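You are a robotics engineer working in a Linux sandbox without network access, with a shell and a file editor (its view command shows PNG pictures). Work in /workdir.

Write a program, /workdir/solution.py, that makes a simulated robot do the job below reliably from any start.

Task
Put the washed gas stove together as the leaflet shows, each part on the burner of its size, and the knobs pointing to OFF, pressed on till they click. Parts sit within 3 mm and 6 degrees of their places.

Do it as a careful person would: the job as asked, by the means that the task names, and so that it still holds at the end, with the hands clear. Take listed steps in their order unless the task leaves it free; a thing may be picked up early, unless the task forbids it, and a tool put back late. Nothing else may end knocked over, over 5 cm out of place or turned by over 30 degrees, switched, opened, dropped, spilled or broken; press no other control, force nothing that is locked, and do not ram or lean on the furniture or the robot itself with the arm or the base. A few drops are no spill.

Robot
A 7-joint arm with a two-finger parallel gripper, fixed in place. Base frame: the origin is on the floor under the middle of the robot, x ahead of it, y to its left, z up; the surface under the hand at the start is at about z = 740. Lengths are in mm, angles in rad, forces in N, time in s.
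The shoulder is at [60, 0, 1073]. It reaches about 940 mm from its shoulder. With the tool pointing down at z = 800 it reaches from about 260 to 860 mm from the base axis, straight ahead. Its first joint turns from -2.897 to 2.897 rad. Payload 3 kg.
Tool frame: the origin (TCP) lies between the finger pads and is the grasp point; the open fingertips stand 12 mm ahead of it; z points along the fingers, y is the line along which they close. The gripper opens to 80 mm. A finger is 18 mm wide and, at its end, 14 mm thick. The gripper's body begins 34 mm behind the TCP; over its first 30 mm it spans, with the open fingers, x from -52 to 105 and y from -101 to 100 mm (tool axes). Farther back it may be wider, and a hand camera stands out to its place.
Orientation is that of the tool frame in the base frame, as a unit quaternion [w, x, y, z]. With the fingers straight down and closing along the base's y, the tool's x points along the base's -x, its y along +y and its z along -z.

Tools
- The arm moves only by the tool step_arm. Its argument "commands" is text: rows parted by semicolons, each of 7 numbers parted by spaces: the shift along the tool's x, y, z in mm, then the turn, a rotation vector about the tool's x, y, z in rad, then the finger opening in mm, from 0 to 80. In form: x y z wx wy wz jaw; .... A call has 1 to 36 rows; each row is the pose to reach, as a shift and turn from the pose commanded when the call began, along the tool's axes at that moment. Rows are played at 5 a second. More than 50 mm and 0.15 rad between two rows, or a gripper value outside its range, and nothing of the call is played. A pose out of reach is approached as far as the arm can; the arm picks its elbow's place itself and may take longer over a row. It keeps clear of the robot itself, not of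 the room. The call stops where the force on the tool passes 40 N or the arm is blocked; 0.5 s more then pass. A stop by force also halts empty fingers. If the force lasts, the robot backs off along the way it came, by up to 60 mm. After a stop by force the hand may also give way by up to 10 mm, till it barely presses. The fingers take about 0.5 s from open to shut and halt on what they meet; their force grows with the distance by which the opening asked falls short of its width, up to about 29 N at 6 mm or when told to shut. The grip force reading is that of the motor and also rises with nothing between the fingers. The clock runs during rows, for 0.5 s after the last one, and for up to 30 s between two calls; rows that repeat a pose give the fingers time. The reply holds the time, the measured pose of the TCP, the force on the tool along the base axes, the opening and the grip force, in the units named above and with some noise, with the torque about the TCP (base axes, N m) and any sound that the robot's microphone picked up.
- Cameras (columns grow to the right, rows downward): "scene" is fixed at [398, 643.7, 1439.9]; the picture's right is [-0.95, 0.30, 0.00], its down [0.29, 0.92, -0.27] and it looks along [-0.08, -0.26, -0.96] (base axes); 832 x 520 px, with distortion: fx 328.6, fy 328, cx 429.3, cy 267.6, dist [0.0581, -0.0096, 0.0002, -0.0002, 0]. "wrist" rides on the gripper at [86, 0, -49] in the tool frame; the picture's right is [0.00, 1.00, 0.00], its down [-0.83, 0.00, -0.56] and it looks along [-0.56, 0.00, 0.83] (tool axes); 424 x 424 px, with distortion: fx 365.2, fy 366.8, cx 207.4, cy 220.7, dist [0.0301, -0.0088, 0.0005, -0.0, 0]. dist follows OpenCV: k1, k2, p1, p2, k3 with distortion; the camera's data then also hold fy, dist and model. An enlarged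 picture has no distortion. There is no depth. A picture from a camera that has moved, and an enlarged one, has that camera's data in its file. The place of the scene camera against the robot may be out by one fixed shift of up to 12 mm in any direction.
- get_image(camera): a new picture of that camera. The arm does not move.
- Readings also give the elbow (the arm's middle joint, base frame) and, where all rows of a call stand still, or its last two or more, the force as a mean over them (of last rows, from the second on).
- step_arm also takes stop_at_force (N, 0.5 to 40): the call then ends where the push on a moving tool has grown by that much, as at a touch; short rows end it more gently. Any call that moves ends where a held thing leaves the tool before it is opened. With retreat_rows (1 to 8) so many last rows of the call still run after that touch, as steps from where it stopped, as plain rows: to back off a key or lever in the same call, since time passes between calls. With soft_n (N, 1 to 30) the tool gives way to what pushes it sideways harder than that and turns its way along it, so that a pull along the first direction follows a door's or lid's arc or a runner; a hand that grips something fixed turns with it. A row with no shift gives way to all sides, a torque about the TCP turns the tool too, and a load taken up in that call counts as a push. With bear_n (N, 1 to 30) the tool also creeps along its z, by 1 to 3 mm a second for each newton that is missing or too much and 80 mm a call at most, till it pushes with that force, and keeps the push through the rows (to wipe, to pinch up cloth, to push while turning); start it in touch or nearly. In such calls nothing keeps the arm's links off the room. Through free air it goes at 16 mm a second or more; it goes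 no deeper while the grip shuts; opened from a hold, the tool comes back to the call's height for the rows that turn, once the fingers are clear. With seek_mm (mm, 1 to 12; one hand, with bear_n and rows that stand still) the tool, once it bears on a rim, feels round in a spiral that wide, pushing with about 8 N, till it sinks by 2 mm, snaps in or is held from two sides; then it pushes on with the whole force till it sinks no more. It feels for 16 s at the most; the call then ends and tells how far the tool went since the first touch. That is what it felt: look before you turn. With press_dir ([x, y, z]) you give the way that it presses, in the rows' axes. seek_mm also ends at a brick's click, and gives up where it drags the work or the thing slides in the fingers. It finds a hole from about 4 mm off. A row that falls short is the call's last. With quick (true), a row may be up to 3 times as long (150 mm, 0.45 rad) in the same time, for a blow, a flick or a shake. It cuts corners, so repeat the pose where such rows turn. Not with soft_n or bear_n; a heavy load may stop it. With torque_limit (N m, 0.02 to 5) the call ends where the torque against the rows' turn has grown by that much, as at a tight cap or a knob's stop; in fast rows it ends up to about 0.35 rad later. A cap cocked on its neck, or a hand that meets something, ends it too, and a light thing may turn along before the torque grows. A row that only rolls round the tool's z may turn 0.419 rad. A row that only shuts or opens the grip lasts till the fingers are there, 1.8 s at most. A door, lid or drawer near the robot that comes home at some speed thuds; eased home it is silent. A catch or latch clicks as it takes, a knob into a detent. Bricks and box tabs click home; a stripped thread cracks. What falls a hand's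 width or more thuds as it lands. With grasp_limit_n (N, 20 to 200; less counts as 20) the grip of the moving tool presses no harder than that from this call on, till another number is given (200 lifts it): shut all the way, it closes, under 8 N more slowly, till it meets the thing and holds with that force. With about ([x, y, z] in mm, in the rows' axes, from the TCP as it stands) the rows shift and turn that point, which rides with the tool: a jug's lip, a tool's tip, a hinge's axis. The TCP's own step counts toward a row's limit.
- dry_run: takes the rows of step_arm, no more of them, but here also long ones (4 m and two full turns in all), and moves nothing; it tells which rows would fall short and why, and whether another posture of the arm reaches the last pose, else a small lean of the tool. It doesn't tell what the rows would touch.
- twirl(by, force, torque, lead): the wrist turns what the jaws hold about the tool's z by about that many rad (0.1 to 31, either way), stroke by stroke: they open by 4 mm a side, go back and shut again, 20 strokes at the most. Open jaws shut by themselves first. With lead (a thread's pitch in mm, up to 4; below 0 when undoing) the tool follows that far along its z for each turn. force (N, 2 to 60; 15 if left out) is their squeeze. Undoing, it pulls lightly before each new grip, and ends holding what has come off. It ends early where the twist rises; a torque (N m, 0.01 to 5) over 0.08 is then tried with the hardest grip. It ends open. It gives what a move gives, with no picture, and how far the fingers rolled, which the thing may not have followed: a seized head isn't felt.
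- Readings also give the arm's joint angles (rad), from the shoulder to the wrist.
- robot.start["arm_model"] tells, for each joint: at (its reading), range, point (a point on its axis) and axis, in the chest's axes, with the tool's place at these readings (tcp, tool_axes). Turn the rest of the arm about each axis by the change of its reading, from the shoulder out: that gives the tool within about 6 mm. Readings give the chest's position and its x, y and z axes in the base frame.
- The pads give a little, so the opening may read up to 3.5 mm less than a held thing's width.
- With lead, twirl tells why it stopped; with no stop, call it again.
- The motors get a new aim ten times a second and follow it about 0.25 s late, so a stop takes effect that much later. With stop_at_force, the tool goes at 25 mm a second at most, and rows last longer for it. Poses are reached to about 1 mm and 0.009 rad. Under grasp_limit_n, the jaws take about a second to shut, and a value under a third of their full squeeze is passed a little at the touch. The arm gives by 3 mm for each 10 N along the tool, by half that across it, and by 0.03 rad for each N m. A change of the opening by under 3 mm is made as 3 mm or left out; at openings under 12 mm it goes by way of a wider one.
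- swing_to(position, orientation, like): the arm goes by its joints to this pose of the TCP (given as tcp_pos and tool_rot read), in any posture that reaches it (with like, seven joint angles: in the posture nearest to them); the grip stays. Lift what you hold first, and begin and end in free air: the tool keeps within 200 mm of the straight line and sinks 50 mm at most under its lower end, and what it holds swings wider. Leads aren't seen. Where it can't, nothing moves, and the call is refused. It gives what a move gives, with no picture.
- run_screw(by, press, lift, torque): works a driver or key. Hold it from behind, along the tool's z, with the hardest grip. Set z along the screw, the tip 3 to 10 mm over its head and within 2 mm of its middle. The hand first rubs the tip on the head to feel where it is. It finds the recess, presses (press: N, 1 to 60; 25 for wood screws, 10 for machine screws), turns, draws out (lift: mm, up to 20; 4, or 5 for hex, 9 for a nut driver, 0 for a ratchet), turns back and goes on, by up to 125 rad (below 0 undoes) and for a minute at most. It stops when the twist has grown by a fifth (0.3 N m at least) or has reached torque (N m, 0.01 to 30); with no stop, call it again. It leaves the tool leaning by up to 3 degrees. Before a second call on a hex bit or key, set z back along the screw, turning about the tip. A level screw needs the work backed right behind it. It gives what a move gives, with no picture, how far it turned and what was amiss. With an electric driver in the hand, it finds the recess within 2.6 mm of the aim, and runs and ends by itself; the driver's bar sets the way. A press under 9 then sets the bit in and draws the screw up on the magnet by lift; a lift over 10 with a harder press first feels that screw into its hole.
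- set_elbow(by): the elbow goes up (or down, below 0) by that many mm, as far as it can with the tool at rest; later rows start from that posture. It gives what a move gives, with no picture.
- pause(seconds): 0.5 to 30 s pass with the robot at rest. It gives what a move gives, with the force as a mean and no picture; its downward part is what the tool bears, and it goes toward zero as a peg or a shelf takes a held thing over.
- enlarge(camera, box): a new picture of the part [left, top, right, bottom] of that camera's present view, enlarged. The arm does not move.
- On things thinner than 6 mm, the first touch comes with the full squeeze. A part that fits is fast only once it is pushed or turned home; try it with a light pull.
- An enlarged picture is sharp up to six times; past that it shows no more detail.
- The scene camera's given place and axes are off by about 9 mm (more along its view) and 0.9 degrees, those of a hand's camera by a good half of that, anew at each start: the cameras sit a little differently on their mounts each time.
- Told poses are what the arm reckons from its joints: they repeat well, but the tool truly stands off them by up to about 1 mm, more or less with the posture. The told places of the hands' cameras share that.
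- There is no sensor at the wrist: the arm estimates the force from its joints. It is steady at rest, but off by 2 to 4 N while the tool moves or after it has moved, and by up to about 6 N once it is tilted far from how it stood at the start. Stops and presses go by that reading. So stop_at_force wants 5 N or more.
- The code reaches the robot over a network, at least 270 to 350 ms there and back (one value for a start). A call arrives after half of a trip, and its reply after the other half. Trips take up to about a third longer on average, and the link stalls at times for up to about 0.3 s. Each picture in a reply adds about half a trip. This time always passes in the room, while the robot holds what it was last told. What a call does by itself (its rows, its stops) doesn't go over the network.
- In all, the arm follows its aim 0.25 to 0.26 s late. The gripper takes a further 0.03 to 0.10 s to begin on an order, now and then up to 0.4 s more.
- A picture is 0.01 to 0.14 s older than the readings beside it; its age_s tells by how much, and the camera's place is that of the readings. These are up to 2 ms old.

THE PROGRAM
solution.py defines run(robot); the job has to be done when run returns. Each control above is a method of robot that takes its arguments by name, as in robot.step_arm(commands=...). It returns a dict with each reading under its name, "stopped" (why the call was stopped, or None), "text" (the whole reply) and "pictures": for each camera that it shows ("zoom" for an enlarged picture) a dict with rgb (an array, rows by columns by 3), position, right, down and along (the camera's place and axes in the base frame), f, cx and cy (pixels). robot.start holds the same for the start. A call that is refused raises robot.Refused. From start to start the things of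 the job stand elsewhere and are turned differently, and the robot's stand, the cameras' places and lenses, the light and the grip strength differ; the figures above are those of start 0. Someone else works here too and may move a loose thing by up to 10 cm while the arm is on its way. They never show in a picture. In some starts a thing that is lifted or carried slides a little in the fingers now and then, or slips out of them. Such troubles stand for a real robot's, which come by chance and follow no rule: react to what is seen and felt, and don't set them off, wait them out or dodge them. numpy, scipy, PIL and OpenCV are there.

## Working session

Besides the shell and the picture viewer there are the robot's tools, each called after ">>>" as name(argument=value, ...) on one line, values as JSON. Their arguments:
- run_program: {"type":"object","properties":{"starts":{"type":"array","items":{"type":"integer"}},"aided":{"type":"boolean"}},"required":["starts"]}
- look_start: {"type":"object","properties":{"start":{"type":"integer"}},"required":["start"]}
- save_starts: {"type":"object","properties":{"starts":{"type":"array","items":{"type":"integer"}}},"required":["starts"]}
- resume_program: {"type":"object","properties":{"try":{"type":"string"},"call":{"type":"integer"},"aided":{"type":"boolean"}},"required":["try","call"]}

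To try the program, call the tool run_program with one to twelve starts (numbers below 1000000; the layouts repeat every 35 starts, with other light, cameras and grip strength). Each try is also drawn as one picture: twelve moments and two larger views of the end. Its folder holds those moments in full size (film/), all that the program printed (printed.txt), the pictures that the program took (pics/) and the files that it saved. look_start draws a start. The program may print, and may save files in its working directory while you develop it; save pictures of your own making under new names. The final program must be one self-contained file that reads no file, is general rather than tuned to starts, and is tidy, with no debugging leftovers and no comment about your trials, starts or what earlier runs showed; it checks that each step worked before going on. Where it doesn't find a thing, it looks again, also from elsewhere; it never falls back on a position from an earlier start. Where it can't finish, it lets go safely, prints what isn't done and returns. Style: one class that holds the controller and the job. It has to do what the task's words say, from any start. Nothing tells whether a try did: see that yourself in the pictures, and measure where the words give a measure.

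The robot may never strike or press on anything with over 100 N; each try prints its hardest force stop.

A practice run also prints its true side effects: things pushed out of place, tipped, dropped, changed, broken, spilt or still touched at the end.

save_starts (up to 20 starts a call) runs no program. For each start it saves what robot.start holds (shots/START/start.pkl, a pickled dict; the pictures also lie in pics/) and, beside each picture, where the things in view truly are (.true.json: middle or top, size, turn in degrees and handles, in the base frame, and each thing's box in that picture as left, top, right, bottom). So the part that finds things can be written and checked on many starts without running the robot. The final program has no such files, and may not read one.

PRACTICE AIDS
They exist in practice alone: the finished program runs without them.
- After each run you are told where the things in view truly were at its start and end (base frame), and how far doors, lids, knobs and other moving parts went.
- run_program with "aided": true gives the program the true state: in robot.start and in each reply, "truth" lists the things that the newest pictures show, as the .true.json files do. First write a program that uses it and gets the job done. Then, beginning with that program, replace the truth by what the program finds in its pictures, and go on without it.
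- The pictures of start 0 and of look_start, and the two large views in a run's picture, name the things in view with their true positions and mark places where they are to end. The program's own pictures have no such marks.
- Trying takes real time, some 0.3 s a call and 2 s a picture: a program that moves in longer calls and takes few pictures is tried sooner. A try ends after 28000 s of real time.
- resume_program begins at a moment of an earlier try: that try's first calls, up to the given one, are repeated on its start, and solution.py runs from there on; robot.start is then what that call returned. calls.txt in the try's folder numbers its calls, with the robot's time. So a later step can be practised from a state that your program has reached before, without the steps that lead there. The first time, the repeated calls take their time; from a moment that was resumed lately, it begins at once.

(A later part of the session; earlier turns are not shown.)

```bash
cd /workdir && sed -n 1,420p solution.py
```

```text
"""Puts the washed gas stove together: dishes, crowns, caps, pan supports, then the knobs.

Everything is found with the wrist camera, which is first calibrated on the red flame marks of
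the stove. Parts are located by fitting their shapes to the edges in the pictures: where they
lie, in the fingers, and once more on their seats. Grips and paths are checked against a height
map of the surroundings and against the reach of the arm.

Poses are 4 x 4 matrices in the base frame, lengths in mm. The stove's frame has its origin on
the top plate under the middle burner, x to the right and y to the back. A part's frame has its
origin under the middle of the part and z up; a knob points along its y.
"""
from contextlib import suppress
from itertools import cycle, product
from types import SimpleNamespace

import cv2
import numpy as np
from scipy.ndimage import maximum_filter
from scipy.optimize import least_squares
from scipy.spatial.transform import Rotation

COUNTER_Z = 740.0
STOVE_HEIGHT = 66.0
BOARD_HEIGHT = 8.0
BURNERS = {"large": -170.0, "small": 0.0, "medium": 170.0}
SOCKET_RADIUS = {"large": 28.0, "small": 18.0, "medium": 23.0}
STEM_Y = -130.0
FLAME_MARKS = np.array([[x + dx, y, 0.5] for x in BURNERS.values()
                        for dx, y in ((-29.5, -131.0), (-21.0, -155.8))])
SHOULDER = np.array([60.0, 0.0, 1073.0])
DOWN = np.diag([-1.0, 1.0, -1.0, 1.0])
MAP_CORNER, MAP_CELL, MAP_SIZE = np.array([-500.0, -1100.0]), 2.0, (1150, 900)
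# Room kept round things, how far under the top of the boards the fingertips may go, and the cost of it.
MARGINS = ((15, 0, 0.0), (10, 0, 0.6), (6, 0, 2.0), (4, 2, 5.0), (2, BOARD_HEIGHT, 12.0))
OUTLINE, CREASE, GROOVE, PAINT = 1, 2, 3, 4
KINDS = ("drip dish", "burner crown", "burner cap", "pan support", "knob")
SIZED = KINDS[:3]
MIDDLE = dict(zip(KINDS, (6.0, 13.0, 9.0, 10.0, 13.0)))
SEAT_LEVEL = dict(zip(KINDS, (0.0, 10.0, 24.0, 0.0, 3.0)))
ENGAGEMENT = dict(zip(KINDS, (18.0, 8.0, 6.0, 12.0, 12.0)))
WAIST = {"burner crown": 14.0, "burner cap": 8.75, "knob": 7.5}
# How a knob can lie other than upright: its tilt, the direction of that, and its turn about its own axis.
KNOB_RESTS = [*product([180], range(0, 180, 45), [0]), *product([134], range(0, 360, 15), [0]),
              *product([90], range(0, 360, 30), range(0, 360, 45))]
LOOKALIKES = {"drip dish": ["pan support"], "pan support": [], **dict.fromkeys(WAIST, list(WAIST))}
# How far a part may be off a guessed pose, along and about the base's axes.
LYING_FLAT, LYING_ASKEW = (15, 15, 4, 0.04, 0.04, 0.3), (15, 15, 8, 0.4, 0.4, 0.4)
GOOD_FIT = 0.6
STAND_OFF = 70.0
MOST_TWIST = 0.6
DEG = np.pi / 180


def shift(x=0.0, y=0.0, z=0.0):
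    pose = np.eye(4)
    pose[:3, 3] = x, y, z
    return pose


def turn(x=0.0, y=0.0, z=0.0):
    pose = np.eye(4)
    pose[:3, :3] = cv2.Rodrigues(np.array([x, y, z], float))[0]
    return pose


def nudge(change):
    return shift(*change[:3]) @ turn(*change[3:6])


def difference(start, end):
    """The shift and rotation vector that lead from one pose to the other, in the first's axes."""
    step = np.linalg.inv(start) @ end
    return np.r_[step[:3, 3], Rotation.from_matrix(step[:3, :3]).as_rotvec()]


def apply(pose, points):
    return np.asarray(points, float) @ pose[:3, :3].T + pose[:3, 3]


def unit(vectors):
    return vectors / (np.linalg.norm(vectors, axis=-1, keepdims=True) + 1e-12)


def wrap(angle):
    return (angle + np.pi) % (2 * np.pi) - np.pi


def block(xs, ys, zs):
    return np.array(list(product(xs, ys, zs)), float)


def circle(radius, z, angles):
    return np.c_[radius * np.cos(angles), radius * np.sin(angles), np.full(len(angles), z)]


class StoveAssembler:
    """Holds the controller and the job."""

    def __init__(self, robot):
        self.robot = robot
        self.note(robot.start)
        self.aim = self.tool.copy()
        self.jaw = float(np.clip(self.width, 0, 80))
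        self.mount = np.linalg.inv(self.tool) @ self.told_camera(robot.start["pictures"]["wrist"])
        self.camera_error = np.zeros(6)
        self.last_view = None
        self.stove = None
        self.leaflet = None
        self.leaflet_half_width = 270
        self.parts = [SimpleNamespace(kind=kind, size=size if kind in SIZED else None, pose=None, burner=None,
                                      in_hand=None, strayed=False, failures=0, tried=[])
                      for kind in KINDS for size in BURNERS]
        self.held = None
        self.hold = None
        self.vacated = []
        self.shapes = {}
        self.hand_clouds = {}

    # ------------------------------------------------------------------ moving

    def note(self, reply):
        w, x, y, z = reply["tool_rot"]
        self.tool = shift(*reply["tcp_pos"])
        self.tool[:3, :3] = Rotation.from_quat([x, y, z, w]).as_matrix()
        self.width = reply["width"]
        self.reply = reply

    def play(self, poses, pressing=False, **options):
        """Moves through the poses, one to a row; tells whether the last one was reached."""
        for first in range(0, len(poses), 36):
            rows = poses[first:first + 36]
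            commands = "; ".join(" ".join(f"{v:.4f}" for v in (*difference(self.aim, pose), self.jaw))
                                 for pose in rows)
            self.note(self.robot.step_arm(commands=commands, **options))
            if self.reply["stopped"] or "out of reach" in self.reply["text"]:
                self.aim = self.tool.copy()
                return False
            # The robot keeps its own commanded pose; this copy is drawn gently to the readings.
            far = np.linalg.norm(rows[-1][:3, 3] - self.aim[:3, 3]) > 100
            gain = 0.0 if pressing else 0.6 if far else 0.2
            self.aim = rows[-1] @ nudge(gain * difference(rows[-1], self.tool))
        return True

    @staticmethod
    def heading(pose):
        """Splits a tool pose into the yaw that the last joint can take and the remaining lean."""
        azimuth = np.arctan2(pose[1, 3], pose[0, 3] - SHOULDER[0])
        yaw = np.arctan2(-pose[1, 0] - pose[0, 1], pose[1, 1] - pose[0, 0])
        yaw = azimuth + 0.78 + wrap(yaw - azimuth - 0.78)
        return yaw, difference(turn(z=yaw) @ DOWN, pose)[3:]

    def line(self, start, end, step=30.0, eased=True, swing=0.11):
        """Poses along a straight line, at most a step apart, that keeps away from the shoulder."""
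        (yaw0, lean0), (yaw1, lean1) = self.heading(start), self.heading(end)
        track = np.linspace(start[:3, 3], end[:3, 3], 41)
        away = track[:, :2] - SHOULDER[:2]
        radii = np.linalg.norm(away, axis=1, keepdims=True)
        track[:, :2] += unit(away) * np.maximum(0.0, min(380.0, *radii[[0, -1], 0]) - radii)
        lengths = np.r_[0, np.cumsum(np.linalg.norm(np.diff(track, axis=0), axis=1) + 1e-9)]
        span = max(lengths[-1] / step, (abs(yaw1 - yaw0) + np.linalg.norm(lean1 - lean0)) / swing)
        speeds = np.ones(int(span) + (3 if eased else 1))
        if eased:
            speeds[[0, 1, -2, -1]] = 0.3, 0.7, 0.7, 0.3
        return [shift(*(np.interp(s * lengths[-1], lengths, axis) for axis in track.T))
                @ turn(z=(1 - s) * yaw0 + s * yaw1) @ DOWN @ turn(*((1 - s) * lean0 + s * lean1))
                for s in np.cumsum(speeds) / speeds.sum()]

    def glide(self, goal, step=30.0, **options):
        return self.play(self.line(self.aim, goal, step, step > 5) + [goal], **options)

    def route(self, start, goal, cloud, ground):
        """Up, across and down, no higher than the hand and its load need to clear everything.
        Where the direct way strains the arm, the hand stands upright on the way."""
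        middle = self.line(start, goal, np.inf, swing=np.inf)[1]
        upright = shift(*middle[:3, 3]) @ turn(z=self.heading(middle)[0]) @ DOWN
        routes = []
        for stops in ([start, goal], [start, upright, goal]):
            level = -np.inf
            for pose in [start] + [p for a, b in zip(stops, stops[1:]) for p in self.line(a, b, 15.0)]:
                points = apply(pose, cloud)
                level = max(level, pose[2, 3] + np.max(self.height_at(ground, points) - points[:, 2]) + 14)
            corners = [start, *(shift(z=max(0.0, level - pose[2, 3])) @ pose for pose in stops), goal]
            poses = [pose for a, b in zip(corners, corners[1:]) if np.abs(a - b).max() > 1e-3
                     for pose in self.line(a, b, 28.0 if self.held else 42.0)] + [goal]
            routes.append((np.isinf(self.strain(np.array(poses))).sum(), poses))
            if not routes[-1][0]:
                break
        return min(routes, key=lambda route: route[0])[1]

    def untwist(self, cloud, ground):
        """Takes out the twist that the upper arm gathers on long ways, before that runs the first
        joint to its end."""
        if abs(self.reply["joint angles"][2]) > MOST_TWIST:
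            self.note(self.robot.set_elbow(by=150))
        if abs(self.reply["joint angles"][2]) > MOST_TWIST:
            points = apply(self.aim, cloud) + circle(25, 0, np.arange(6) * np.pi / 3)[:, None]
            rise = max(0.0, np.max(self.height_at(ground, points) - points[..., 2]) + 60)
            if rise == 0 or self.glide(shift(z=rise) @ self.aim):
                _, lift, twist, elbow, _, bend, roll = self.reply["joint angles"]
                x, y, _ = self.tool[:3, 3] - 207 * self.tool[:3, 2] - SHOULDER
                posture = [float(np.arctan2(y, x)), float(lift * np.cos(twist)), 0.0, elbow, 0.0, bend, roll]
                with suppress(self.robot.Refused):
                    self.note(self.robot.swing_to(position=self.reply["tcp_pos"], orientation=self.reply["tool_rot"],
                                                  like=posture))
                    self.aim = self.tool.copy()

    def travel(self, goal):
        """Goes to a pose over everything in the way; tells whether it got there with its load."""
        cloud = np.vstack(self.hand_cloud(max(self.width, self.jaw)))
        if self.held:
            cloud = np.vstack([cloud, apply(self.held.in_hand, self.shape(self.held).corners)])
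        ground = self.height_maps(self.held)[0]
        for _ in range(3):
            self.untwist(cloud, ground)
            self.play(self.route(self.aim, goal, cloud, ground))
            if self.reply["stopped"]:
                return False
            if self.reply["elbow"][2] < SHOULDER[2] + 20:
                self.note(self.robot.set_elbow(by=150))
            if np.all(np.abs(difference(self.tool, goal)) < np.repeat([3, 0.04], 3)):
                return True
        return False

    def grip(self, opening, rows):
        self.jaw = float(opening)
        self.play([self.aim] * rows, pressing=True)

    # ------------------------------------------------------------------ reach and clearance

    @staticmethod
    def strain(poses):
        """How near each tool pose takes the arm to its limits; infinite beyond them."""
        along, facing = poses[:, :3, 2], -poses[:, :3, 0]
        flange = poses[:, :3, 3] - 207 * along - SHOULDER
        forearm = unit(flange * [1, 1, 0]) - [0, 0, 0.5]
        for _ in range(4):
            offset = unit(forearm - along * np.sum(forearm * along, 1, keepdims=True))
            wrist = flange - 88 * offset
            span = np.linalg.norm(wrist, axis=1)
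            slope = (np.arcsin(wrist[:, 2] / span) - 0.2116
                     - np.arccos(np.clip((span ** 2 + 47624) / (785.6 * span), -1, 1)))[:, None]
            outward = unit(wrist * [1, 1, 0])
            forearm = outward * np.cos(slope) + [0, 0, 1] * np.sin(slope)
        under = outward * np.sin(slope) - [0, 0, 1] * np.cos(slope)
        twist = np.arctan2(np.abs(np.sum(np.cross(forearm, under) * along, 1)), np.sum(under * along, 1))
        bend = np.arccos(np.clip(np.sum(forearm * along, 1), -1, 1))
        roll = np.arctan2(np.sum(np.cross(offset, facing) * along, 1), np.sum(offset * facing, 1))
        slack = np.array([(709 - span) / 25, (span - 213) / 30, (bend - 0.22) / 0.3, (2.7 - bend) / 0.4,
                          (1.3 - twist) / 0.6, (2.72 - np.abs(wrap(roll + 0.785))) / 0.4,
                          (1085 - poses[:, 2, 3]) / 5])
        return np.where(slack.min(0) < 0, np.inf, 3 * np.sum(np.clip(1 - slack, 0, 1) ** 2, 0))

    @staticmethod
    def finger_blocks(opening):
        half = opening / 2
        return [np.vstack([block((-10, 10), (side * half, side * (half + thick)), [z])
                           for z, thick in ((12, 14), (-34, 26))]) for side in (-1, 1)]

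    def hand_cloud(self, opening):
        """Points on the fingers, and on the rest of the hand, in the tool's frame."""
        def skin(corners, spacing):
            edges = corners[[1, 2, 4]] - corners[0]
            counts = np.ceil(np.linalg.norm(edges, axis=1) / spacing).astype(int) + 1
            grid = block(*(np.linspace(0, 1, n) for n in counts[::-1]))
            grid = grid[((grid == 0) | (grid == 1)).any(1)]
            weights = np.prod(np.where(block(*[(0, 1)] * 3)[None], grid[:, None], 1 - grid[:, None]), 2)
            return weights @ corners

        opening = round(opening)
        if opening not in self.hand_clouds:
            body = [skin(block(*box), spacing) for *box, spacing in (
                ((-20, 20), (-102, 102), (-34, -55), 7), ((-28, 28), (-102, 102), (-55, -105), 12),
                ((-53, -20), (-18, 18), (-48, -88), 8), ((74, 106), (-18, 18), (-43, -85), 8),
                ((20, 76), (-16, 16), (-62, -100), 10))]
            body += [circle(radius, z, np.arange(0, 360, 15) * DEG)
                     for radius, z in ((50, -110), (60, -140), (65, -180), (80, -220), (90, -270))]
            self.hand_clouds[opening] = (np.vstack([skin(c, 5) for c in self.finger_blocks(opening)]),
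                                         np.vstack(body))
        return self.hand_clouds[opening]

    def fixtures(self):
        """Convex blocks for the stove, the leaflet and the fitted back of the counter."""
        if self.stove is None:
            return [block((-500, 1300), (-1100, 1200), [COUNTER_Z + 160])]
        blocks = [block((-262, 262), (-172, 102), [0]), block((195, 215), (100, 122), [-25]),
                  block((-900, 900), (480, 900), [500]), block((470, 900), (275, 480), [220])]
        for size, x in BURNERS.items():
            blocks += [circle(radius, z, np.arange(0, 360, 20) * DEG) + [x, y, 0]
                       for radius, y, z in ((SOCKET_RADIUS[size], 0, 18), (3, STEM_Y, 15))]
        sides = -self.leaflet_half_width, self.leaflet_half_width
        return ([apply(self.stove, corners) for corners in blocks]
                + [apply(self.leaflet, block(sides, (y, 240), [min(2.1 * (y + 6), 280)])) for y in range(0, 138, 6)])

    def height_maps(self, without=None):
        """The top of everything but one part, widened by each of the margins."""
        blocks = self.fixtures() + [apply(part.pose, piece) for part in self.parts
                                    if part is not without and part.pose is not None
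                                    for piece in self.shape(part).pieces]
        heights = np.zeros(MAP_SIZE, np.float32)
        for corners in sorted(blocks, key=lambda corners: corners[:, 2].max()):
            self.fill(heights, (corners[:, :2] - MAP_CORNER) / MAP_CELL, corners[:, 2].max())
        discs = (cv2.getStructuringElement(cv2.MORPH_ELLIPSE, (2 * int(margin / MAP_CELL) + 1,) * 2)
                 for margin, _, _ in MARGINS)
        return [cv2.max(cv2.dilate(heights, disc), float(self.board_level() - depth))
                for disc, (_, depth, _) in zip(discs, MARGINS)]

    def board_level(self):
        return BOARD_HEIGHT + (COUNTER_Z if self.stove is None else self.stove[2, 3] - STOVE_HEIGHT)

    @staticmethod
    def fill(canvas, corners, value):
        hull = cv2.convexHull(np.rint(np.clip(corners, -4000, 4000) * 16).astype(np.int32))
        cv2.fillConvexPoly(canvas, hull, float(value), shift=4)

    @staticmethod
    def height_at(heights, points):
        cell = np.rint((points[..., :2] - MAP_CORNER) / MAP_CELL).astype(int)
        return heights[cell[..., 1].clip(0, MAP_SIZE[0] - 1), cell[..., 0].clip(0, MAP_SIZE[1] - 1)]

    def crowding(self, pose, opening, maps):
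        """How near the hand comes to other things on its way down to a pose."""
        fingers, body = (apply(pose, points) for points in self.hand_cloud(opening))
        for heights, (margin, _, cost) in zip(maps, MARGINS):
            under_body = np.maximum(self.height_at(heights, body), self.board_level())
            if (np.all(fingers[:, 2] > self.height_at(heights, fingers) - 0.3)
                    and np.all(body[:, 2] > under_body + 1.5 + 0.6 * margin)):
                return cost
        return np.inf

    def cheapest(self, poses, costs, opening, maps):
        """Of tool poses with their own costs, the best one that is in reach and clear of things."""
        costs = np.asarray(costs) + self.strain(np.array(poses))
        best, lowest = None, np.inf
        for i in np.argsort(costs):
            if costs[i] >= lowest:
                break
            cost = costs[i] + self.crowding(poses[i], opening, maps)
            if cost < lowest:
                best, lowest = i, cost
        return best, lowest

    # ------------------------------------------------------------------ the camera

    @staticmethod
    def told_camera(picture):
        pose = shift(*picture["position"])
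        axes = np.array([picture["right"], picture["down"], picture["along"]]).T
        pose[:3, :3] = Rotation.from_matrix(axes).as_matrix()
        return pose

    def camera(self, view):
        return view.told @ nudge(self.camera_error)

    @staticmethod
    def project(view, camera, points):
        """Array coordinates (column, row) of points in a picture."""
        local = (points - camera[:3, 3]) @ camera[:3, :3]
        x, y = np.moveaxis(local[..., :2] / np.maximum(local[..., 2:], 1.0), -1, 0)
        k1, k2, p1, p2 = view.dist[:4]
        r2 = np.minimum(x * x + y * y, 2.0)
        scale = 1 + k1 * r2 + k2 * r2 * r2
        bent = np.stack([x * scale + 2 * p1 * x * y + p2 * (r2 + 2 * x * x),
                         y * scale + 2 * p2 * x * y + p1 * (r2 + 2 * y * y)], -1)
        return bent * view.focal + view.centre

    def cast(self, view, pixels, z):
        """Where the rays of pixels meet the level z."""
        matrix = np.array([[view.focal[0], 0, view.centre[0]], [0, view.focal[1], view.centre[1]], [0, 0, 1]])
        flat = cv2.undistortPoints(np.array(pixels, float).reshape(-1, 1, 2), matrix, view.dist)[:, 0]
        camera = self.camera(view)
        rays = np.c_[flat, np.ones(len(flat))] @ camera[:3, :3].T
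        return camera[:3, 3] + rays * (z - camera[2, 3]) / np.minimum(rays[:, 2:], -0.05)

    def look(self):
        self.last_view = self.view_of(self.robot.get_image(camera="wrist")["pictures"]["wrist"])
        return self.last_view

    def view_of(self, picture):
        view = SimpleNamespace(
            rgb=picture["rgb"], told=self.told_camera(picture), dist=np.array(picture["dist"], float),
            focal=np.array([picture["f"], picture["fy"]]), centre=np.array([picture["cx"], picture["cy"]]) - 0.5,
            smooth=cv2.GaussianBlur(picture["rgb"].astype(np.float32) + 12, (0, 0), 0.7))
        change = np.log(view.smooth[:, 2:] / view.smooth[:, :-2])
        view.grain = np.median(np.abs(change.mean(2)) + np.abs(change[..., 0] - change[..., 2]))
        hidden = np.zeros(view.rgb.shape[:2], np.uint8)
        for corners in self.finger_blocks(self.width):
            self.fill(hidden, self.project(view, self.mount @ nudge(self.camera_error), corners), 1)
        view.free = cv2.dilate(hidden, np.ones((13, 13), np.uint8)) == 0
        view.free[[0, 1, 2, -3, -2, -1]] = view.free[:, [0, 1, 2, -3, -2, -1]] = False
        return view

    def look_at(self, target, distance, tilt=20, yaw=0):
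        """Takes a picture of a point from as near as may be to the wanted distance, tilt from the
        vertical and yaw against the arm's own direction (degrees)."""
        azimuth = np.arctan2(target[1], target[0] - SHOULDER[0])
        options = list(product(range(-90, 181, 15), (5, 12, 20, 27, 34, 42, 50), (1.0, 0.87, 0.75, 1.2)))
        back = np.linalg.inv(self.mount)
        poses = [shift(*target) @ turn(z=azimuth + a * DEG) @ DOWN @ turn(y=-t * DEG)
                 @ turn(z=np.pi / 2) @ shift(z=-distance * d) @ back for a, t, d in options]
        costs = [((a - yaw) / 30) ** 2 + ((t - tilt) / 12) ** 2 + ((d - 1) / 0.13) ** 2 for a, t, d in options]
        best, _ = self.cheapest(poses, costs, 80, self.height_maps(self.held)[:1])
        if best is not None:
            self.travel(poses[best])
        return self.look()

    # ------------------------------------------------------------------ the stove

    @staticmethod
    def red_spots(view):
        """The middles of small red marks on an even ground."""
        colour = view.rgb.astype(np.float32) + 4
        ground = cv2.medianBlur(view.rgb, 31).astype(np.float32) + 4
        gain = np.log(colour / ground)
        red, yellow = gain[..., 0] - gain[..., 1], gain[..., 1] - gain[..., 2]
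        count, labels, boxes, _ = cv2.connectedComponentsWithStats((red > 0.2).astype(np.uint8))
        spots = []
        for label in range(1, count):
            x, y, w, h, area = boxes[label]
            window = np.s_[max(y - 4, 0):y + h + 4, max(x - 4, 0):x + w + 4]
            blob = labels[window] == label
```

```bash
cd /workdir && sed -n 420,800p solution.py
```

```text
            blob = labels[window] == label
            if (not 5 <= area <= 900 or not view.free[window].all() or red[window][blob].max() < 0.35
                    or yellow[window][blob].mean() > 0.7 * red[window][blob].mean()):
                continue
            inside = cv2.dilate(blob.astype(np.uint8), np.ones((5, 5), np.uint8)) > 0
            rows, columns = np.mgrid[window]
            basis, green = np.dstack([np.ones(blob.shape), columns - x, rows - y]), colour[window][..., 1]
            plane = basis @ np.linalg.lstsq(basis[~inside], green[~inside], rcond=None)[0]
            ink = np.clip(1 - green / plane, 0, None) * inside
            if np.std((green - plane)[~inside]) < 0.07 * plane.mean() and ink.sum() > 1:
                spots.append([np.sum(ink * columns) / ink.sum(), np.sum(ink * rows) / ink.sum()])
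        return np.array(spots).reshape(-1, 2)

    def spots_on_plate(self, view):
        pixels = self.red_spots(view)
        level = self.board_level() - BOARD_HEIGHT + STOVE_HEIGHT
        return pixels, self.cast(view, pixels, level) if len(pixels) else np.zeros((0, 3))

    @staticmethod
    def stove_among(spots):
        """The pose of a stove that faces the robot and has five of its marks on the spots."""
        best, highest = None, 0.0
        for a, b in product(spots, repeat=2):
            for i, j in ((0, 2), (2, 4), (0, 4)):
                if abs(np.linalg.norm(b - a) / (FLAME_MARKS[j, 0] - FLAME_MARKS[i, 0]) - 1) > 0.1:
                    continue
                pose = (shift(*(a + b) / 2) @ turn(z=np.arctan2(b[1] - a[1], b[0] - a[0]))
                        @ shift(*-(FLAME_MARKS[i] + FLAME_MARKS[j]) / 2))
                gaps = np.linalg.norm(apply(pose, FLAME_MARKS)[:, None] - spots, axis=2).min(1)
                score = np.sum(np.clip(1 - (gaps / 25) ** 2, 0, None))
                if np.sum(gaps < 14) >= 5 and pose[:2, 1] @ pose[:2, 3] > 0 and score > highest:
                    best, highest = pose, score
        return best

    def find_stove(self):
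        spots = np.zeros((0, 3))
        for radius, azimuth in product((400, 520), (15, 42, -12, -39, 69, -66, 96)):
            target = SHOULDER + [radius * np.cos(azimuth * DEG), radius * np.sin(azimuth * DEG), 0]
            target[2] = COUNTER_Z + STOVE_HEIGHT
            spots = np.vstack([spots, self.spots_on_plate(self.look_at(target, 330, 20))[1]])
            found = self.stove_among(spots)
            if found is not None:
                self.stove = found
                if self.leaflet is None:
                    self.leaflet = found @ shift(0, 125, -STOVE_HEIGHT)
                return
        raise RuntimeError("the stove was not found")

    def match_marks(self, view, reach):
        """Pairs the marks with spots in a picture, allowing for a common shift up to the reach."""
        pixels, spots = self.spots_on_plate(view)
        offsets = spots[None] - apply(self.stove, FLAME_MARKS)[:, None]
        best = []
        for offset in sorted(offsets.reshape(-1, 3), key=np.linalg.norm):
            if np.linalg.norm(offset) < reach:
                gaps = np.linalg.norm(offsets - offset, axis=2)
                allowed = 4 + 0.06 * np.linalg.norm(spots - spots[gaps.min(0).argmin()], axis=1)
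                pairs = [(mark, pixels[spot]) for mark, spot in np.argwhere(gaps < allowed)]
                if len(pairs) > max(len(best), 1):
                    best = pairs
        return SimpleNamespace(view=view, marks=[mark for mark, _ in best],
                               pixels=np.array([pixel for _, pixel in best])) if best else None

    def mark_offset(self, view):
        """How far the marks in a close view stand from where the arm's reckoning has them."""
        offsets = (self.spots_on_plate(view)[1][:, None] - apply(self.stove, FLAME_MARKS)).reshape(-1, 3)
        offsets = offsets[np.linalg.norm(offsets, axis=1) < 3]
        return offsets.mean(0) * [1, 1, 0] if len(offsets) else np.zeros(3)

    def adjust(self, sightings):
        """Fits the stove's pose, and the camera's place on the hand, to sightings of the marks."""
        def unpack(x):
            return self.stove @ nudge([*x[:3], 0, 0, x[3]]), x[4:]

        def misfit(x):
            stove, error = unpack(x)
            marks = apply(stove, FLAME_MARKS)
            gaps = [self.project(s.view, s.view.told @ nudge(error), marks[s.marks]) - s.pixels for s in sightings]
            return np.r_[np.vstack(gaps).ravel(), error * 0.3 / np.repeat([8, 0.01], 3)]

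        start = np.r_[np.zeros(4), self.camera_error]
        for loss, scale in (("soft_l1", 2.0), ("cauchy", 0.6)):
            fit = least_squares(misfit, start, loss=loss, f_scale=scale, x_scale="jac")
            start = fit.x
        self.stove, self.camera_error = unpack(start)
        return np.median(np.abs(fit.fun))

    def calibrate(self):
        """Views the marks from many sides, till they agree on one stove and one camera."""
        sightings = []
        stations = ((-25, 320, 15, 0), (-110, 230, 34, -75), (60, 230, 20, -40), (60, 200, 40, 20),
                    (-110, 200, 12, 30), (-25, 280, 34, 90), (-25, 150, 34, 90), (60, 260, 30, 170),
                    (-110, 260, 42, 120), (-195, 130, 34, 0), (145, 130, 34, 0),
                    (-25, 280, 25, 50), (-110, 250, 25, -30), (60, 250, 25, 120), (-25, 200, 25, -60))
        for number, (x, distance, tilt, yaw) in enumerate(stations):
            view = self.look_at(apply(self.stove, [x, -140, 0]), distance, tilt, yaw)
            sighting = self.match_marks(view, 45)
            if sighting:
                sightings.append(sighting)
                spread = self.adjust(sightings)
                if number >= 10 and len(sightings) >= 9 and spread < 0.5:
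                    return
        raise RuntimeError("the camera could not be calibrated on the stove's marks")

    # ------------------------------------------------------------------ shapes of the parts

    def shape(self, part):
        """A part as convex pieces, and as points on its edges. Each point comes with the edge's
        direction, the normals of its two faces, the way out and how the edge shows."""
        if (part.kind, part.size) in self.shapes:
            return self.shapes[part.kind, part.size]
        pieces, edges = [], []
        up = np.array([0.0, 0.0, 1.0])

        def edge(points, direction, face1, face2, out, style):
            edges.append([np.broadcast_to(a, points.shape) for a in (points, direction, face1, face2, out, style)])

        def rim(radius, z, side, lid, style=OUTLINE, flare=0.0):
            angles = np.linspace(0, 2 * np.pi, int(40 + radius), endpoint=False)
            wall = side * (circle(1, 0, angles) - flare * up)
            edge(circle(radius, z, angles), circle(1, 0, angles + np.pi / 2), wall, lid * up, wall + lid * up, style)

        def ring(inner, outer, low, high, styles=(OUTLINE,) * 4):
            for angles in np.arange(0, 360, 20)[:, None] + [0, 10, 20] if inner else [np.arange(0, 360, 10)]:
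                pieces.append(np.vstack([circle(r, z, angles * DEG) for r in (inner, outer) for z in (low, high)]))
            for style, (radius, side), (z, lid) in zip(styles, [(outer, 1)] * 2 + [(inner, -1)] * 2,
                                                       [(high, 1), (low, -1)] * 2):
                if radius and style:
                    rim(radius, z, side, lid, style)

        def bar(*spans, yaw=0.0, style=OUTLINE):
            pose, spans = turn(z=yaw), np.array(spans, float)
            pieces.append(apply(pose, block(*spans)))
            for (i, j, k), a, b in product(((0, 1, 2), (1, 2, 0), (2, 0, 1)), (0, 1), (0, 1)):
                count = int((spans[i, 1] - spans[i, 0]) / (1 if style == PAINT else 3.5))
                if count < 2:
                    continue
                points = np.zeros((count, 3))
                points[:, i] = np.linspace(*spans[i], count + 2)[1:-1]
                points[:, j], points[:, k] = spans[j, a], spans[k, b]
                faces = pose[:3, j] * (2 * a - 1), pose[:3, k] * (2 * b - 1)
                if style != PAINT:
                    edge(apply(pose, points), pose[:3, i], *faces, sum(faces), style)
                elif sum(faces)[2] > 0:
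                    edge(apply(pose, points), pose[:3, i], up, up, sum(faces) - up, style)

        radius = self.radius(part)
        if part.kind == "drip dish":
            ring(SOCKET_RADIUS[part.size] + 1, 60, 0, 2.5, (None, None, CREASE, None))
            ring(59, radius, 2.5, 12, (CREASE, None, None, None))
            rim(60, 12, -1, 1, CREASE, 0.16)
            rim(58.5, 2.5, -1, 1, GROOVE, 0.16)
            rim(61.5, 0, 1, -1, CREASE, 0.16)
        elif part.kind == "burner crown":
            ring(radius - 13, radius, 8, 20, (OUTLINE, OUTLINE, CREASE, None))
            ring(radius - 13, radius - 10, 0, 8, (None, OUTLINE, None, OUTLINE))
            for inset, z, side in ((10, 8, 1), (10, 0, 1), (13, 0, -1)):
                rim(radius - inset, z, side, -1, GROOVE)
        elif part.kind == "burner cap":
            ring(0, radius, 6, 11.5)
            ring(0, radius - 15, 0, 6, (None, OUTLINE))
            ring(0, radius / 2, 11.5, 14.5, ())
        elif part.kind == "pan support":
            ring(65, radius, 0, 8)
            for yaw in np.arange(45, 360, 90) * DEG:
                bar((65, radius), (-3, 3), (8, 44), yaw=yaw)
                bar((30, radius), (-3, 3), (44, 54), yaw=yaw)
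        else:
            ring(0, radius, 0, 15)
            bar((-5.5, 5.5), (-17, 17), (15, 27))
            bar((-1.3, 1.3), (3, 16.6), (27, 27), style=PAINT)
        points, directions, faces1, faces2, outs, styles = (np.vstack(column) for column in zip(*edges))
        self.shapes[part.kind, part.size] = SimpleNamespace(
            pieces=pieces, corners=np.vstack(pieces), cuts=np.cumsum([len(piece) for piece in pieces])[:-1],
            points=points, directions=directions, faces=(faces1, faces2), outs=outs, styles=styles[:, 0])
        return self.shapes[part.kind, part.size]

    @staticmethod
    def radius(part):
        if part.kind in ("burner crown", "burner cap"):
            return SOCKET_RADIUS[part.size] + (4 if part.kind == "burner crown" else 5)
        return {"drip dish": 63.5, "pan support": 73.0, "knob": 18.0}[part.kind]

    def lowest(self, part, pose):
        return apply(pose, self.shape(part).corners)[:, 2].min()

    @staticmethod
    def overturned(part, pose):
        return part.kind in WAIST and pose[2, 2] < 0.5

    # ------------------------------------------------------------------ fitting shapes to pictures

    def mask(self, view, part, pose, above=-np.inf):
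        """The pixels that a part covers with those of its pieces that reach above a level."""
        shape, covered = self.shape(part), np.zeros(view.free.shape, np.uint8)
        corners = apply(pose, shape.corners)
        pixels = self.project(view, self.camera(view), corners)
        for piece, heights in zip(np.split(pixels, shape.cuts), np.split(corners[:, 2], shape.cuts)):
            if heights.max() > above:
                self.fill(covered, piece, 1)
        return covered > 0

    def clear_of_others(self, view, part, pose):
        """The pixels in which neither the fingers nor a higher part stand before this one."""
        covered = np.zeros(view.free.shape, bool)
        top = apply(pose, self.shape(part).corners)[:, 2].max()
        for other in self.parts:
            if other is not part and other.pose is not None and np.linalg.norm((other.pose - pose)[:3, 3]) < 200:
                covered |= self.mask(view, other, other.pose, top + 4)
        return view.free & (cv2.dilate(covered.astype(np.uint8), np.ones((5, 5), np.uint8)) == 0)

    def edge_profiles(self, view, free, part, pose, reach):
        """For each edge point in sight, the edges found across it within the reach (mm)."""
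        shape, camera = self.shape(part), np.linalg.inv(pose) @ self.camera(view)
        sight = camera[:3, 3] - shape.points
        shown = sum(np.sum(face * sight, 1) > 0 for face in shape.faces)
        pixels, ahead, out = (self.project(view, camera, shape.points + 0.2 * step)
                              for step in (0, shape.directions, shape.outs))
        normals = unit(ahead - pixels) @ [[0, 1], [-1, 0]]
        normals *= np.sign(np.sum(normals * (out - pixels), 1, keepdims=True))

        def test(flags, offset):
            column, row = np.rint(pixels + offset * normals).astype(int).clip(0, len(flags) - 1).T
            return flags[row, column]

        outline = (shown == 1) & ~test(self.mask(view, part, pose), 2.5) & (shape.styles <= CREASE)
        paint = (shape.styles == PAINT) & (shown == 2)
        crease = ((shape.styles == CREASE) & (shown > 0)) | ((shape.styles == GROOVE) & (shown == 2))
        use = (outline | paint | crease) & test(free, 2) & test(free, -2)
        if use.sum() < 12:
            return None
        points, pixels, normals = shape.points[use], pixels[use], normals[use]
        scale = view.focal[0] / np.linalg.norm(camera[:3, 3])
        half = int(2 * (reach * scale + 2.5))
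        offsets = np.arange(-half - 2, half + 3) / 2
        where = (pixels[:, None] + offsets[:, None] * normals[:, None]).astype(np.float32)
        colours = cv2.remap(view.smooth, where, None, cv2.INTER_LINEAR, borderMode=cv2.BORDER_REPLICATE)
        steepness = np.linalg.norm(colours[:, 4:] - colours[:, :-4], axis=2)
        change = np.log(colours[:, 5:-1] / colours[:, 1:-5])
        light, warmth = change.mean(2), change[..., 0] - change[..., 2]
        faintest = max(0.04, 2.5 * view.grain) if part.kind == "drip dish" else 0.04
        contrast = (np.abs(light) + np.abs(warmth)) / faintest
        if part.kind != "drip dish":
            # The ground round brass is mostly colder, that round a black part mostly lighter.
            usual = -warmth / 0.07 if part.kind == "burner crown" else light / 0.13
            contrast[outline[use]] = np.maximum(usual, contrast / 5)[outline[use]]
            contrast[paint[use]] = -light[paint[use]] / 0.13
        before, middle, after = steepness[:, :-2], steepness[:, 1:-1], steepness[:, 2:]
        peaks = (middle > before) & (middle >= after) & (contrast > 0.4)
        offsets = offsets[3:-3] + peaks * 0.25 * (after - before) / np.maximum(2 * middle - before - after, 1e-6)
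        contrast = contrast * peaks
        strength = contrast ** 2 / (1 + contrast ** 2) * np.sqrt(contrast / contrast.max(1, initial=1)[:, None])
        local = (points - camera[:3, 3]) @ camera[:3, :3]
        pull = normals * view.focal / local[:, 2:]
        pull = np.c_[pull, -np.sum(pull * local[:, :2], 1) / local[:, 2]] @ camera[:3, :3].T
        telling = np.hypot(*points[:, :2].T) < 40 if part.kind == "drip dish" else paint[use]
        return SimpleNamespace(offsets=offsets, strength=strength, scale=scale, telling=telling,
                               found=np.minimum(contrast, 1), slopes=np.c_[pull, np.cross(points, pull)],
                               share=use.sum() / np.sum(outline | paint | crease))

    def fit(self, part, guess, views, frees, spread, close=False):
        """Draws a guessed pose to the edges in the free pixels of the views. Returns the pose and
        the share of the part's visible edges that were found. The spread is how far it may be off
        along and about the base's axes. From close by, a small piece of the part will do."""
        reach, least_share = (3.5, 0.1) if close else (5.0, 0.25)
        slack = np.kron(np.eye(2), guess[:3, :3]) / np.array(spread)[:, None]
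        pose, stiffness = guess, 25 * slack.T @ slack
        for widths in ((reach, 0.7 * reach, 0.5 * reach), (0.4 * reach, 0.3 * reach, 0.2 * reach), (0.6, 0.4, 0.3)):
            seen = [self.edge_profiles(view, free, part, pose, 1.5 * widths[0]) for view, free in zip(views, frees)]
            seen = [s for s in seen if s]
            if max((s.share for s in seen), default=0) < least_share:
                return guess, 0.0
            drift, change = difference(guess, pose), np.zeros(6)
            for width in widths:
                normal, right = stiffness, -stiffness @ drift
                for s in seen:
                    gaps = (s.offsets - (s.slopes @ change)[:, None]) / max(width * s.scale, 0.8)
                    merit = s.strength / (1 + gaps ** 2) ** 1.5
                    chosen = np.arange(len(merit)), merit.argmax(1)
                    weighted = s.slopes.T * merit[chosen] / max(1.0, s.scale / 2) ** 2
                    normal, right = normal + weighted @ s.slopes, right + weighted @ s.offsets[chosen]
                change = np.linalg.solve(normal, right)
            pose = pose @ nudge(change)
        hits = [np.max(s.found * np.exp(-((s.offsets - (s.slopes @ change)[:, None]) / (1.2 + 0.4 * s.scale)) ** 2), 1)
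                for s in seen]
        # The hole of a dish tells its size and the line on a knob its direction, so these count more.
        hits, telling = np.concatenate(hits), np.concatenate([s.telling for s in seen])
        found = hits.mean()
        if 5 < telling.sum() < len(telling):
            found = 0.65 * hits[~telling].mean() + 0.35 * hits[telling].mean()
        return pose, found - 0.01 * np.sum((slack @ difference(guess, pose)) ** 2)

    # ------------------------------------------------------------------ finding the parts

    def plan_view(self, view, z, cell):
        """A picture redrawn from above for things at the level z: the points, the logarithms of
        their colours, and which of them are in sight."""
        middle = self.cast(view, [view.centre], z)[0]
        reach = min(1.05 * np.linalg.norm(middle - self.camera(view)[:3, 3]), 400)
        steps = np.arange(-reach, reach, cell)
        points = middle + np.dstack([*np.meshgrid(steps, steps), np.zeros((len(steps),) * 2)])
        pixels = self.project(view, self.camera(view), points).astype(np.float32)
        colours = cv2.remap(view.smooth, pixels, None, cv2.INTER_LINEAR, borderMode=cv2.BORDER_REPLICATE)
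        return points, np.log(colours), cv2.remap(view.free.astype(np.uint8), pixels, None, cv2.INTER_NEAREST) > 0

    def ground_level(self, point):
        """The level on which things lie at a point; None off the area of the work."""
        x, y, _ = apply(np.linalg.inv(self.stove), point)
        across, behind, _ = apply(np.linalg.inv(self.leaflet), point)
        if abs(x) > 720 or not -300 < y < 330 or (abs(across) < 220 and behind > 0):
            return None
        return self.stove[2, 3] if abs(x) < 260 and -170 < y < 100 else self.board_level()

    def find_leaflet(self, views):
        """Finds the foot of the leaflet, where the paper meets the warmer wood of the counter."""
        def step(feet, xs):
            points = np.array([[apply(foot, block(xs, [y], [0])) for y in (-4, 4)] for foot in feet])
            steps = []
            for view in views:
                pixels = np.rint(self.project(view, self.camera(view), points)).astype(int)
                column, row = np.moveaxis(pixels.clip(0, len(view.free) - 1), -1, 0)
                warmth = np.log(view.smooth[..., 0] / view.smooth[..., 2])[row, column]
                steps.append(np.ma.array(warmth[:, 0] - warmth[:, 1], mask=~view.free[row, column].all(1)))
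            return np.ma.array(steps).mean(0)

        feet = [self.stove @ shift(0, y, -STOVE_HEIGHT) @ turn(z=angle * DEG)
                for y in range(130, 330, 3) for angle in range(-24, 25)]
        contrasts = step(feet, np.arange(-140, 141, 10)).filled(0).mean(1)
        if contrasts.max() > 0.12:
            foot, xs = feet[contrasts.argmax()], np.arange(-400, 401, 4)
            paper = (step([foot], xs)[0] - contrasts.max() / 2).filled(0)
            self.leaflet = foot @ shift(x=xs[np.convolve(paper, np.ones(105), "same").argmax()])
            self.leaflet_half_width = 216

    def round_things(self, view, kind, ground):
        """Places on a level where a view shows the round outline of a kind of part."""
        cell = 1.5
        height = {"drip dish": 12, "pan support": 6, "knob": 10}.get(kind, MIDDLE[kind])
        points, logs, seen = self.plan_view(view, ground + height, cell)
        image = logs @ {"drip dish": [1 / 3] * 3, "burner crown": [-1, 0, 1]}.get(kind, [1, 0, 0])
        dy, dx = np.gradient(cv2.GaussianBlur(image, (0, 0), 0.7))
        slope = seen * (dx + 1j * dy)
        slope = slope / (np.abs(slope) + {"drip dish": 0.015, "burner crown": 0.04}.get(kind, 0.08))
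        order = 2 if kind == "drip dish" else 1
        slope = slope ** order
        places = []
        for size in BURNERS if kind in ("burner crown", "burner cap") else [None]:
            radius = self.radius(SimpleNamespace(kind=kind, size=size)) - 2.5 * (kind == "drip dish")
            steps = np.arange(-int(radius / cell) - 5, int(radius / cell) + 6) * cell
            spoke = steps + 1j * steps[:, None]
            kernel = np.exp(-((np.abs(spoke) - radius) / 2.8) ** 2)
            if kind == "pan support":
                kernel -= np.exp(-((np.abs(spoke) - 65) / 2.8) ** 2)
            kernel = kernel / np.abs(kernel).sum() * np.exp(1j * order * np.angle(spoke))
            score = sum(cv2.filter2D(take(slope).astype(np.float32), -1, take(kernel).astype(np.float32),
                                     borderType=cv2.BORDER_CONSTANT) for take in (np.real, np.imag))
            peaks = (score == maximum_filter(score, 15)) & (score > (0.24 if kind == "drip dish" else 0.3)) & seen
            places += [SimpleNamespace(kind=kind, size=size, pose=shift(*point[:2], ground), score=value)
                       for value, point in zip(score[peaks], points[peaks]) if self.ground_level(point) == ground]
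        return places

    def dish_holes(self, pose, views):
        """Searches near a pose for the dark seam round the hole of a dish. Gives for each size the
        pose that suits it best, and a doubt that grows as its seam is fainter than the plainest.
        A socket hides the seam, but then tells the size itself."""
        for size, x in BURNERS.items():
            if np.linalg.norm((pose - self.stove @ shift(x))[:2, 3]) < 15:
                return {size: (pose, 0.0)}
        steps = np.arange(-15, 16, 1.5)
        offsets = block(steps, steps, [0])
        rings = np.vstack([circle(radius + gap, 1.25, np.arange(48) * np.pi / 24)
                           for gap, radius in product((-2, 1, 4), SOCKET_RADIUS.values())])
        points, sectors = apply(pose, offsets[:, None] + rings), (len(offsets), 3, len(SOCKET_RADIUS), 6, 8)
        total, count = np.zeros((2, len(offsets), len(SOCKET_RADIUS)))
        for view in self.views_on(pose[:3, 3], views):
            pixels = self.project(view, self.camera(view), points).astype(np.float32)
            seen = cv2.remap(view.free.astype(np.uint8), pixels, None, cv2.INTER_NEAREST).reshape(sectors).all((1, 4))
            light = cv2.remap(np.log(view.smooth).mean(2), pixels, None, cv2.INTER_LINEAR).reshape(sectors).mean(4)
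            total += np.sum(seen * np.tanh((light[:, 0] - 2 * light[:, 1] + light[:, 2]) / 0.2), 2)
            count += seen.sum(2)
        seams = total / np.maximum(count, 6)
```

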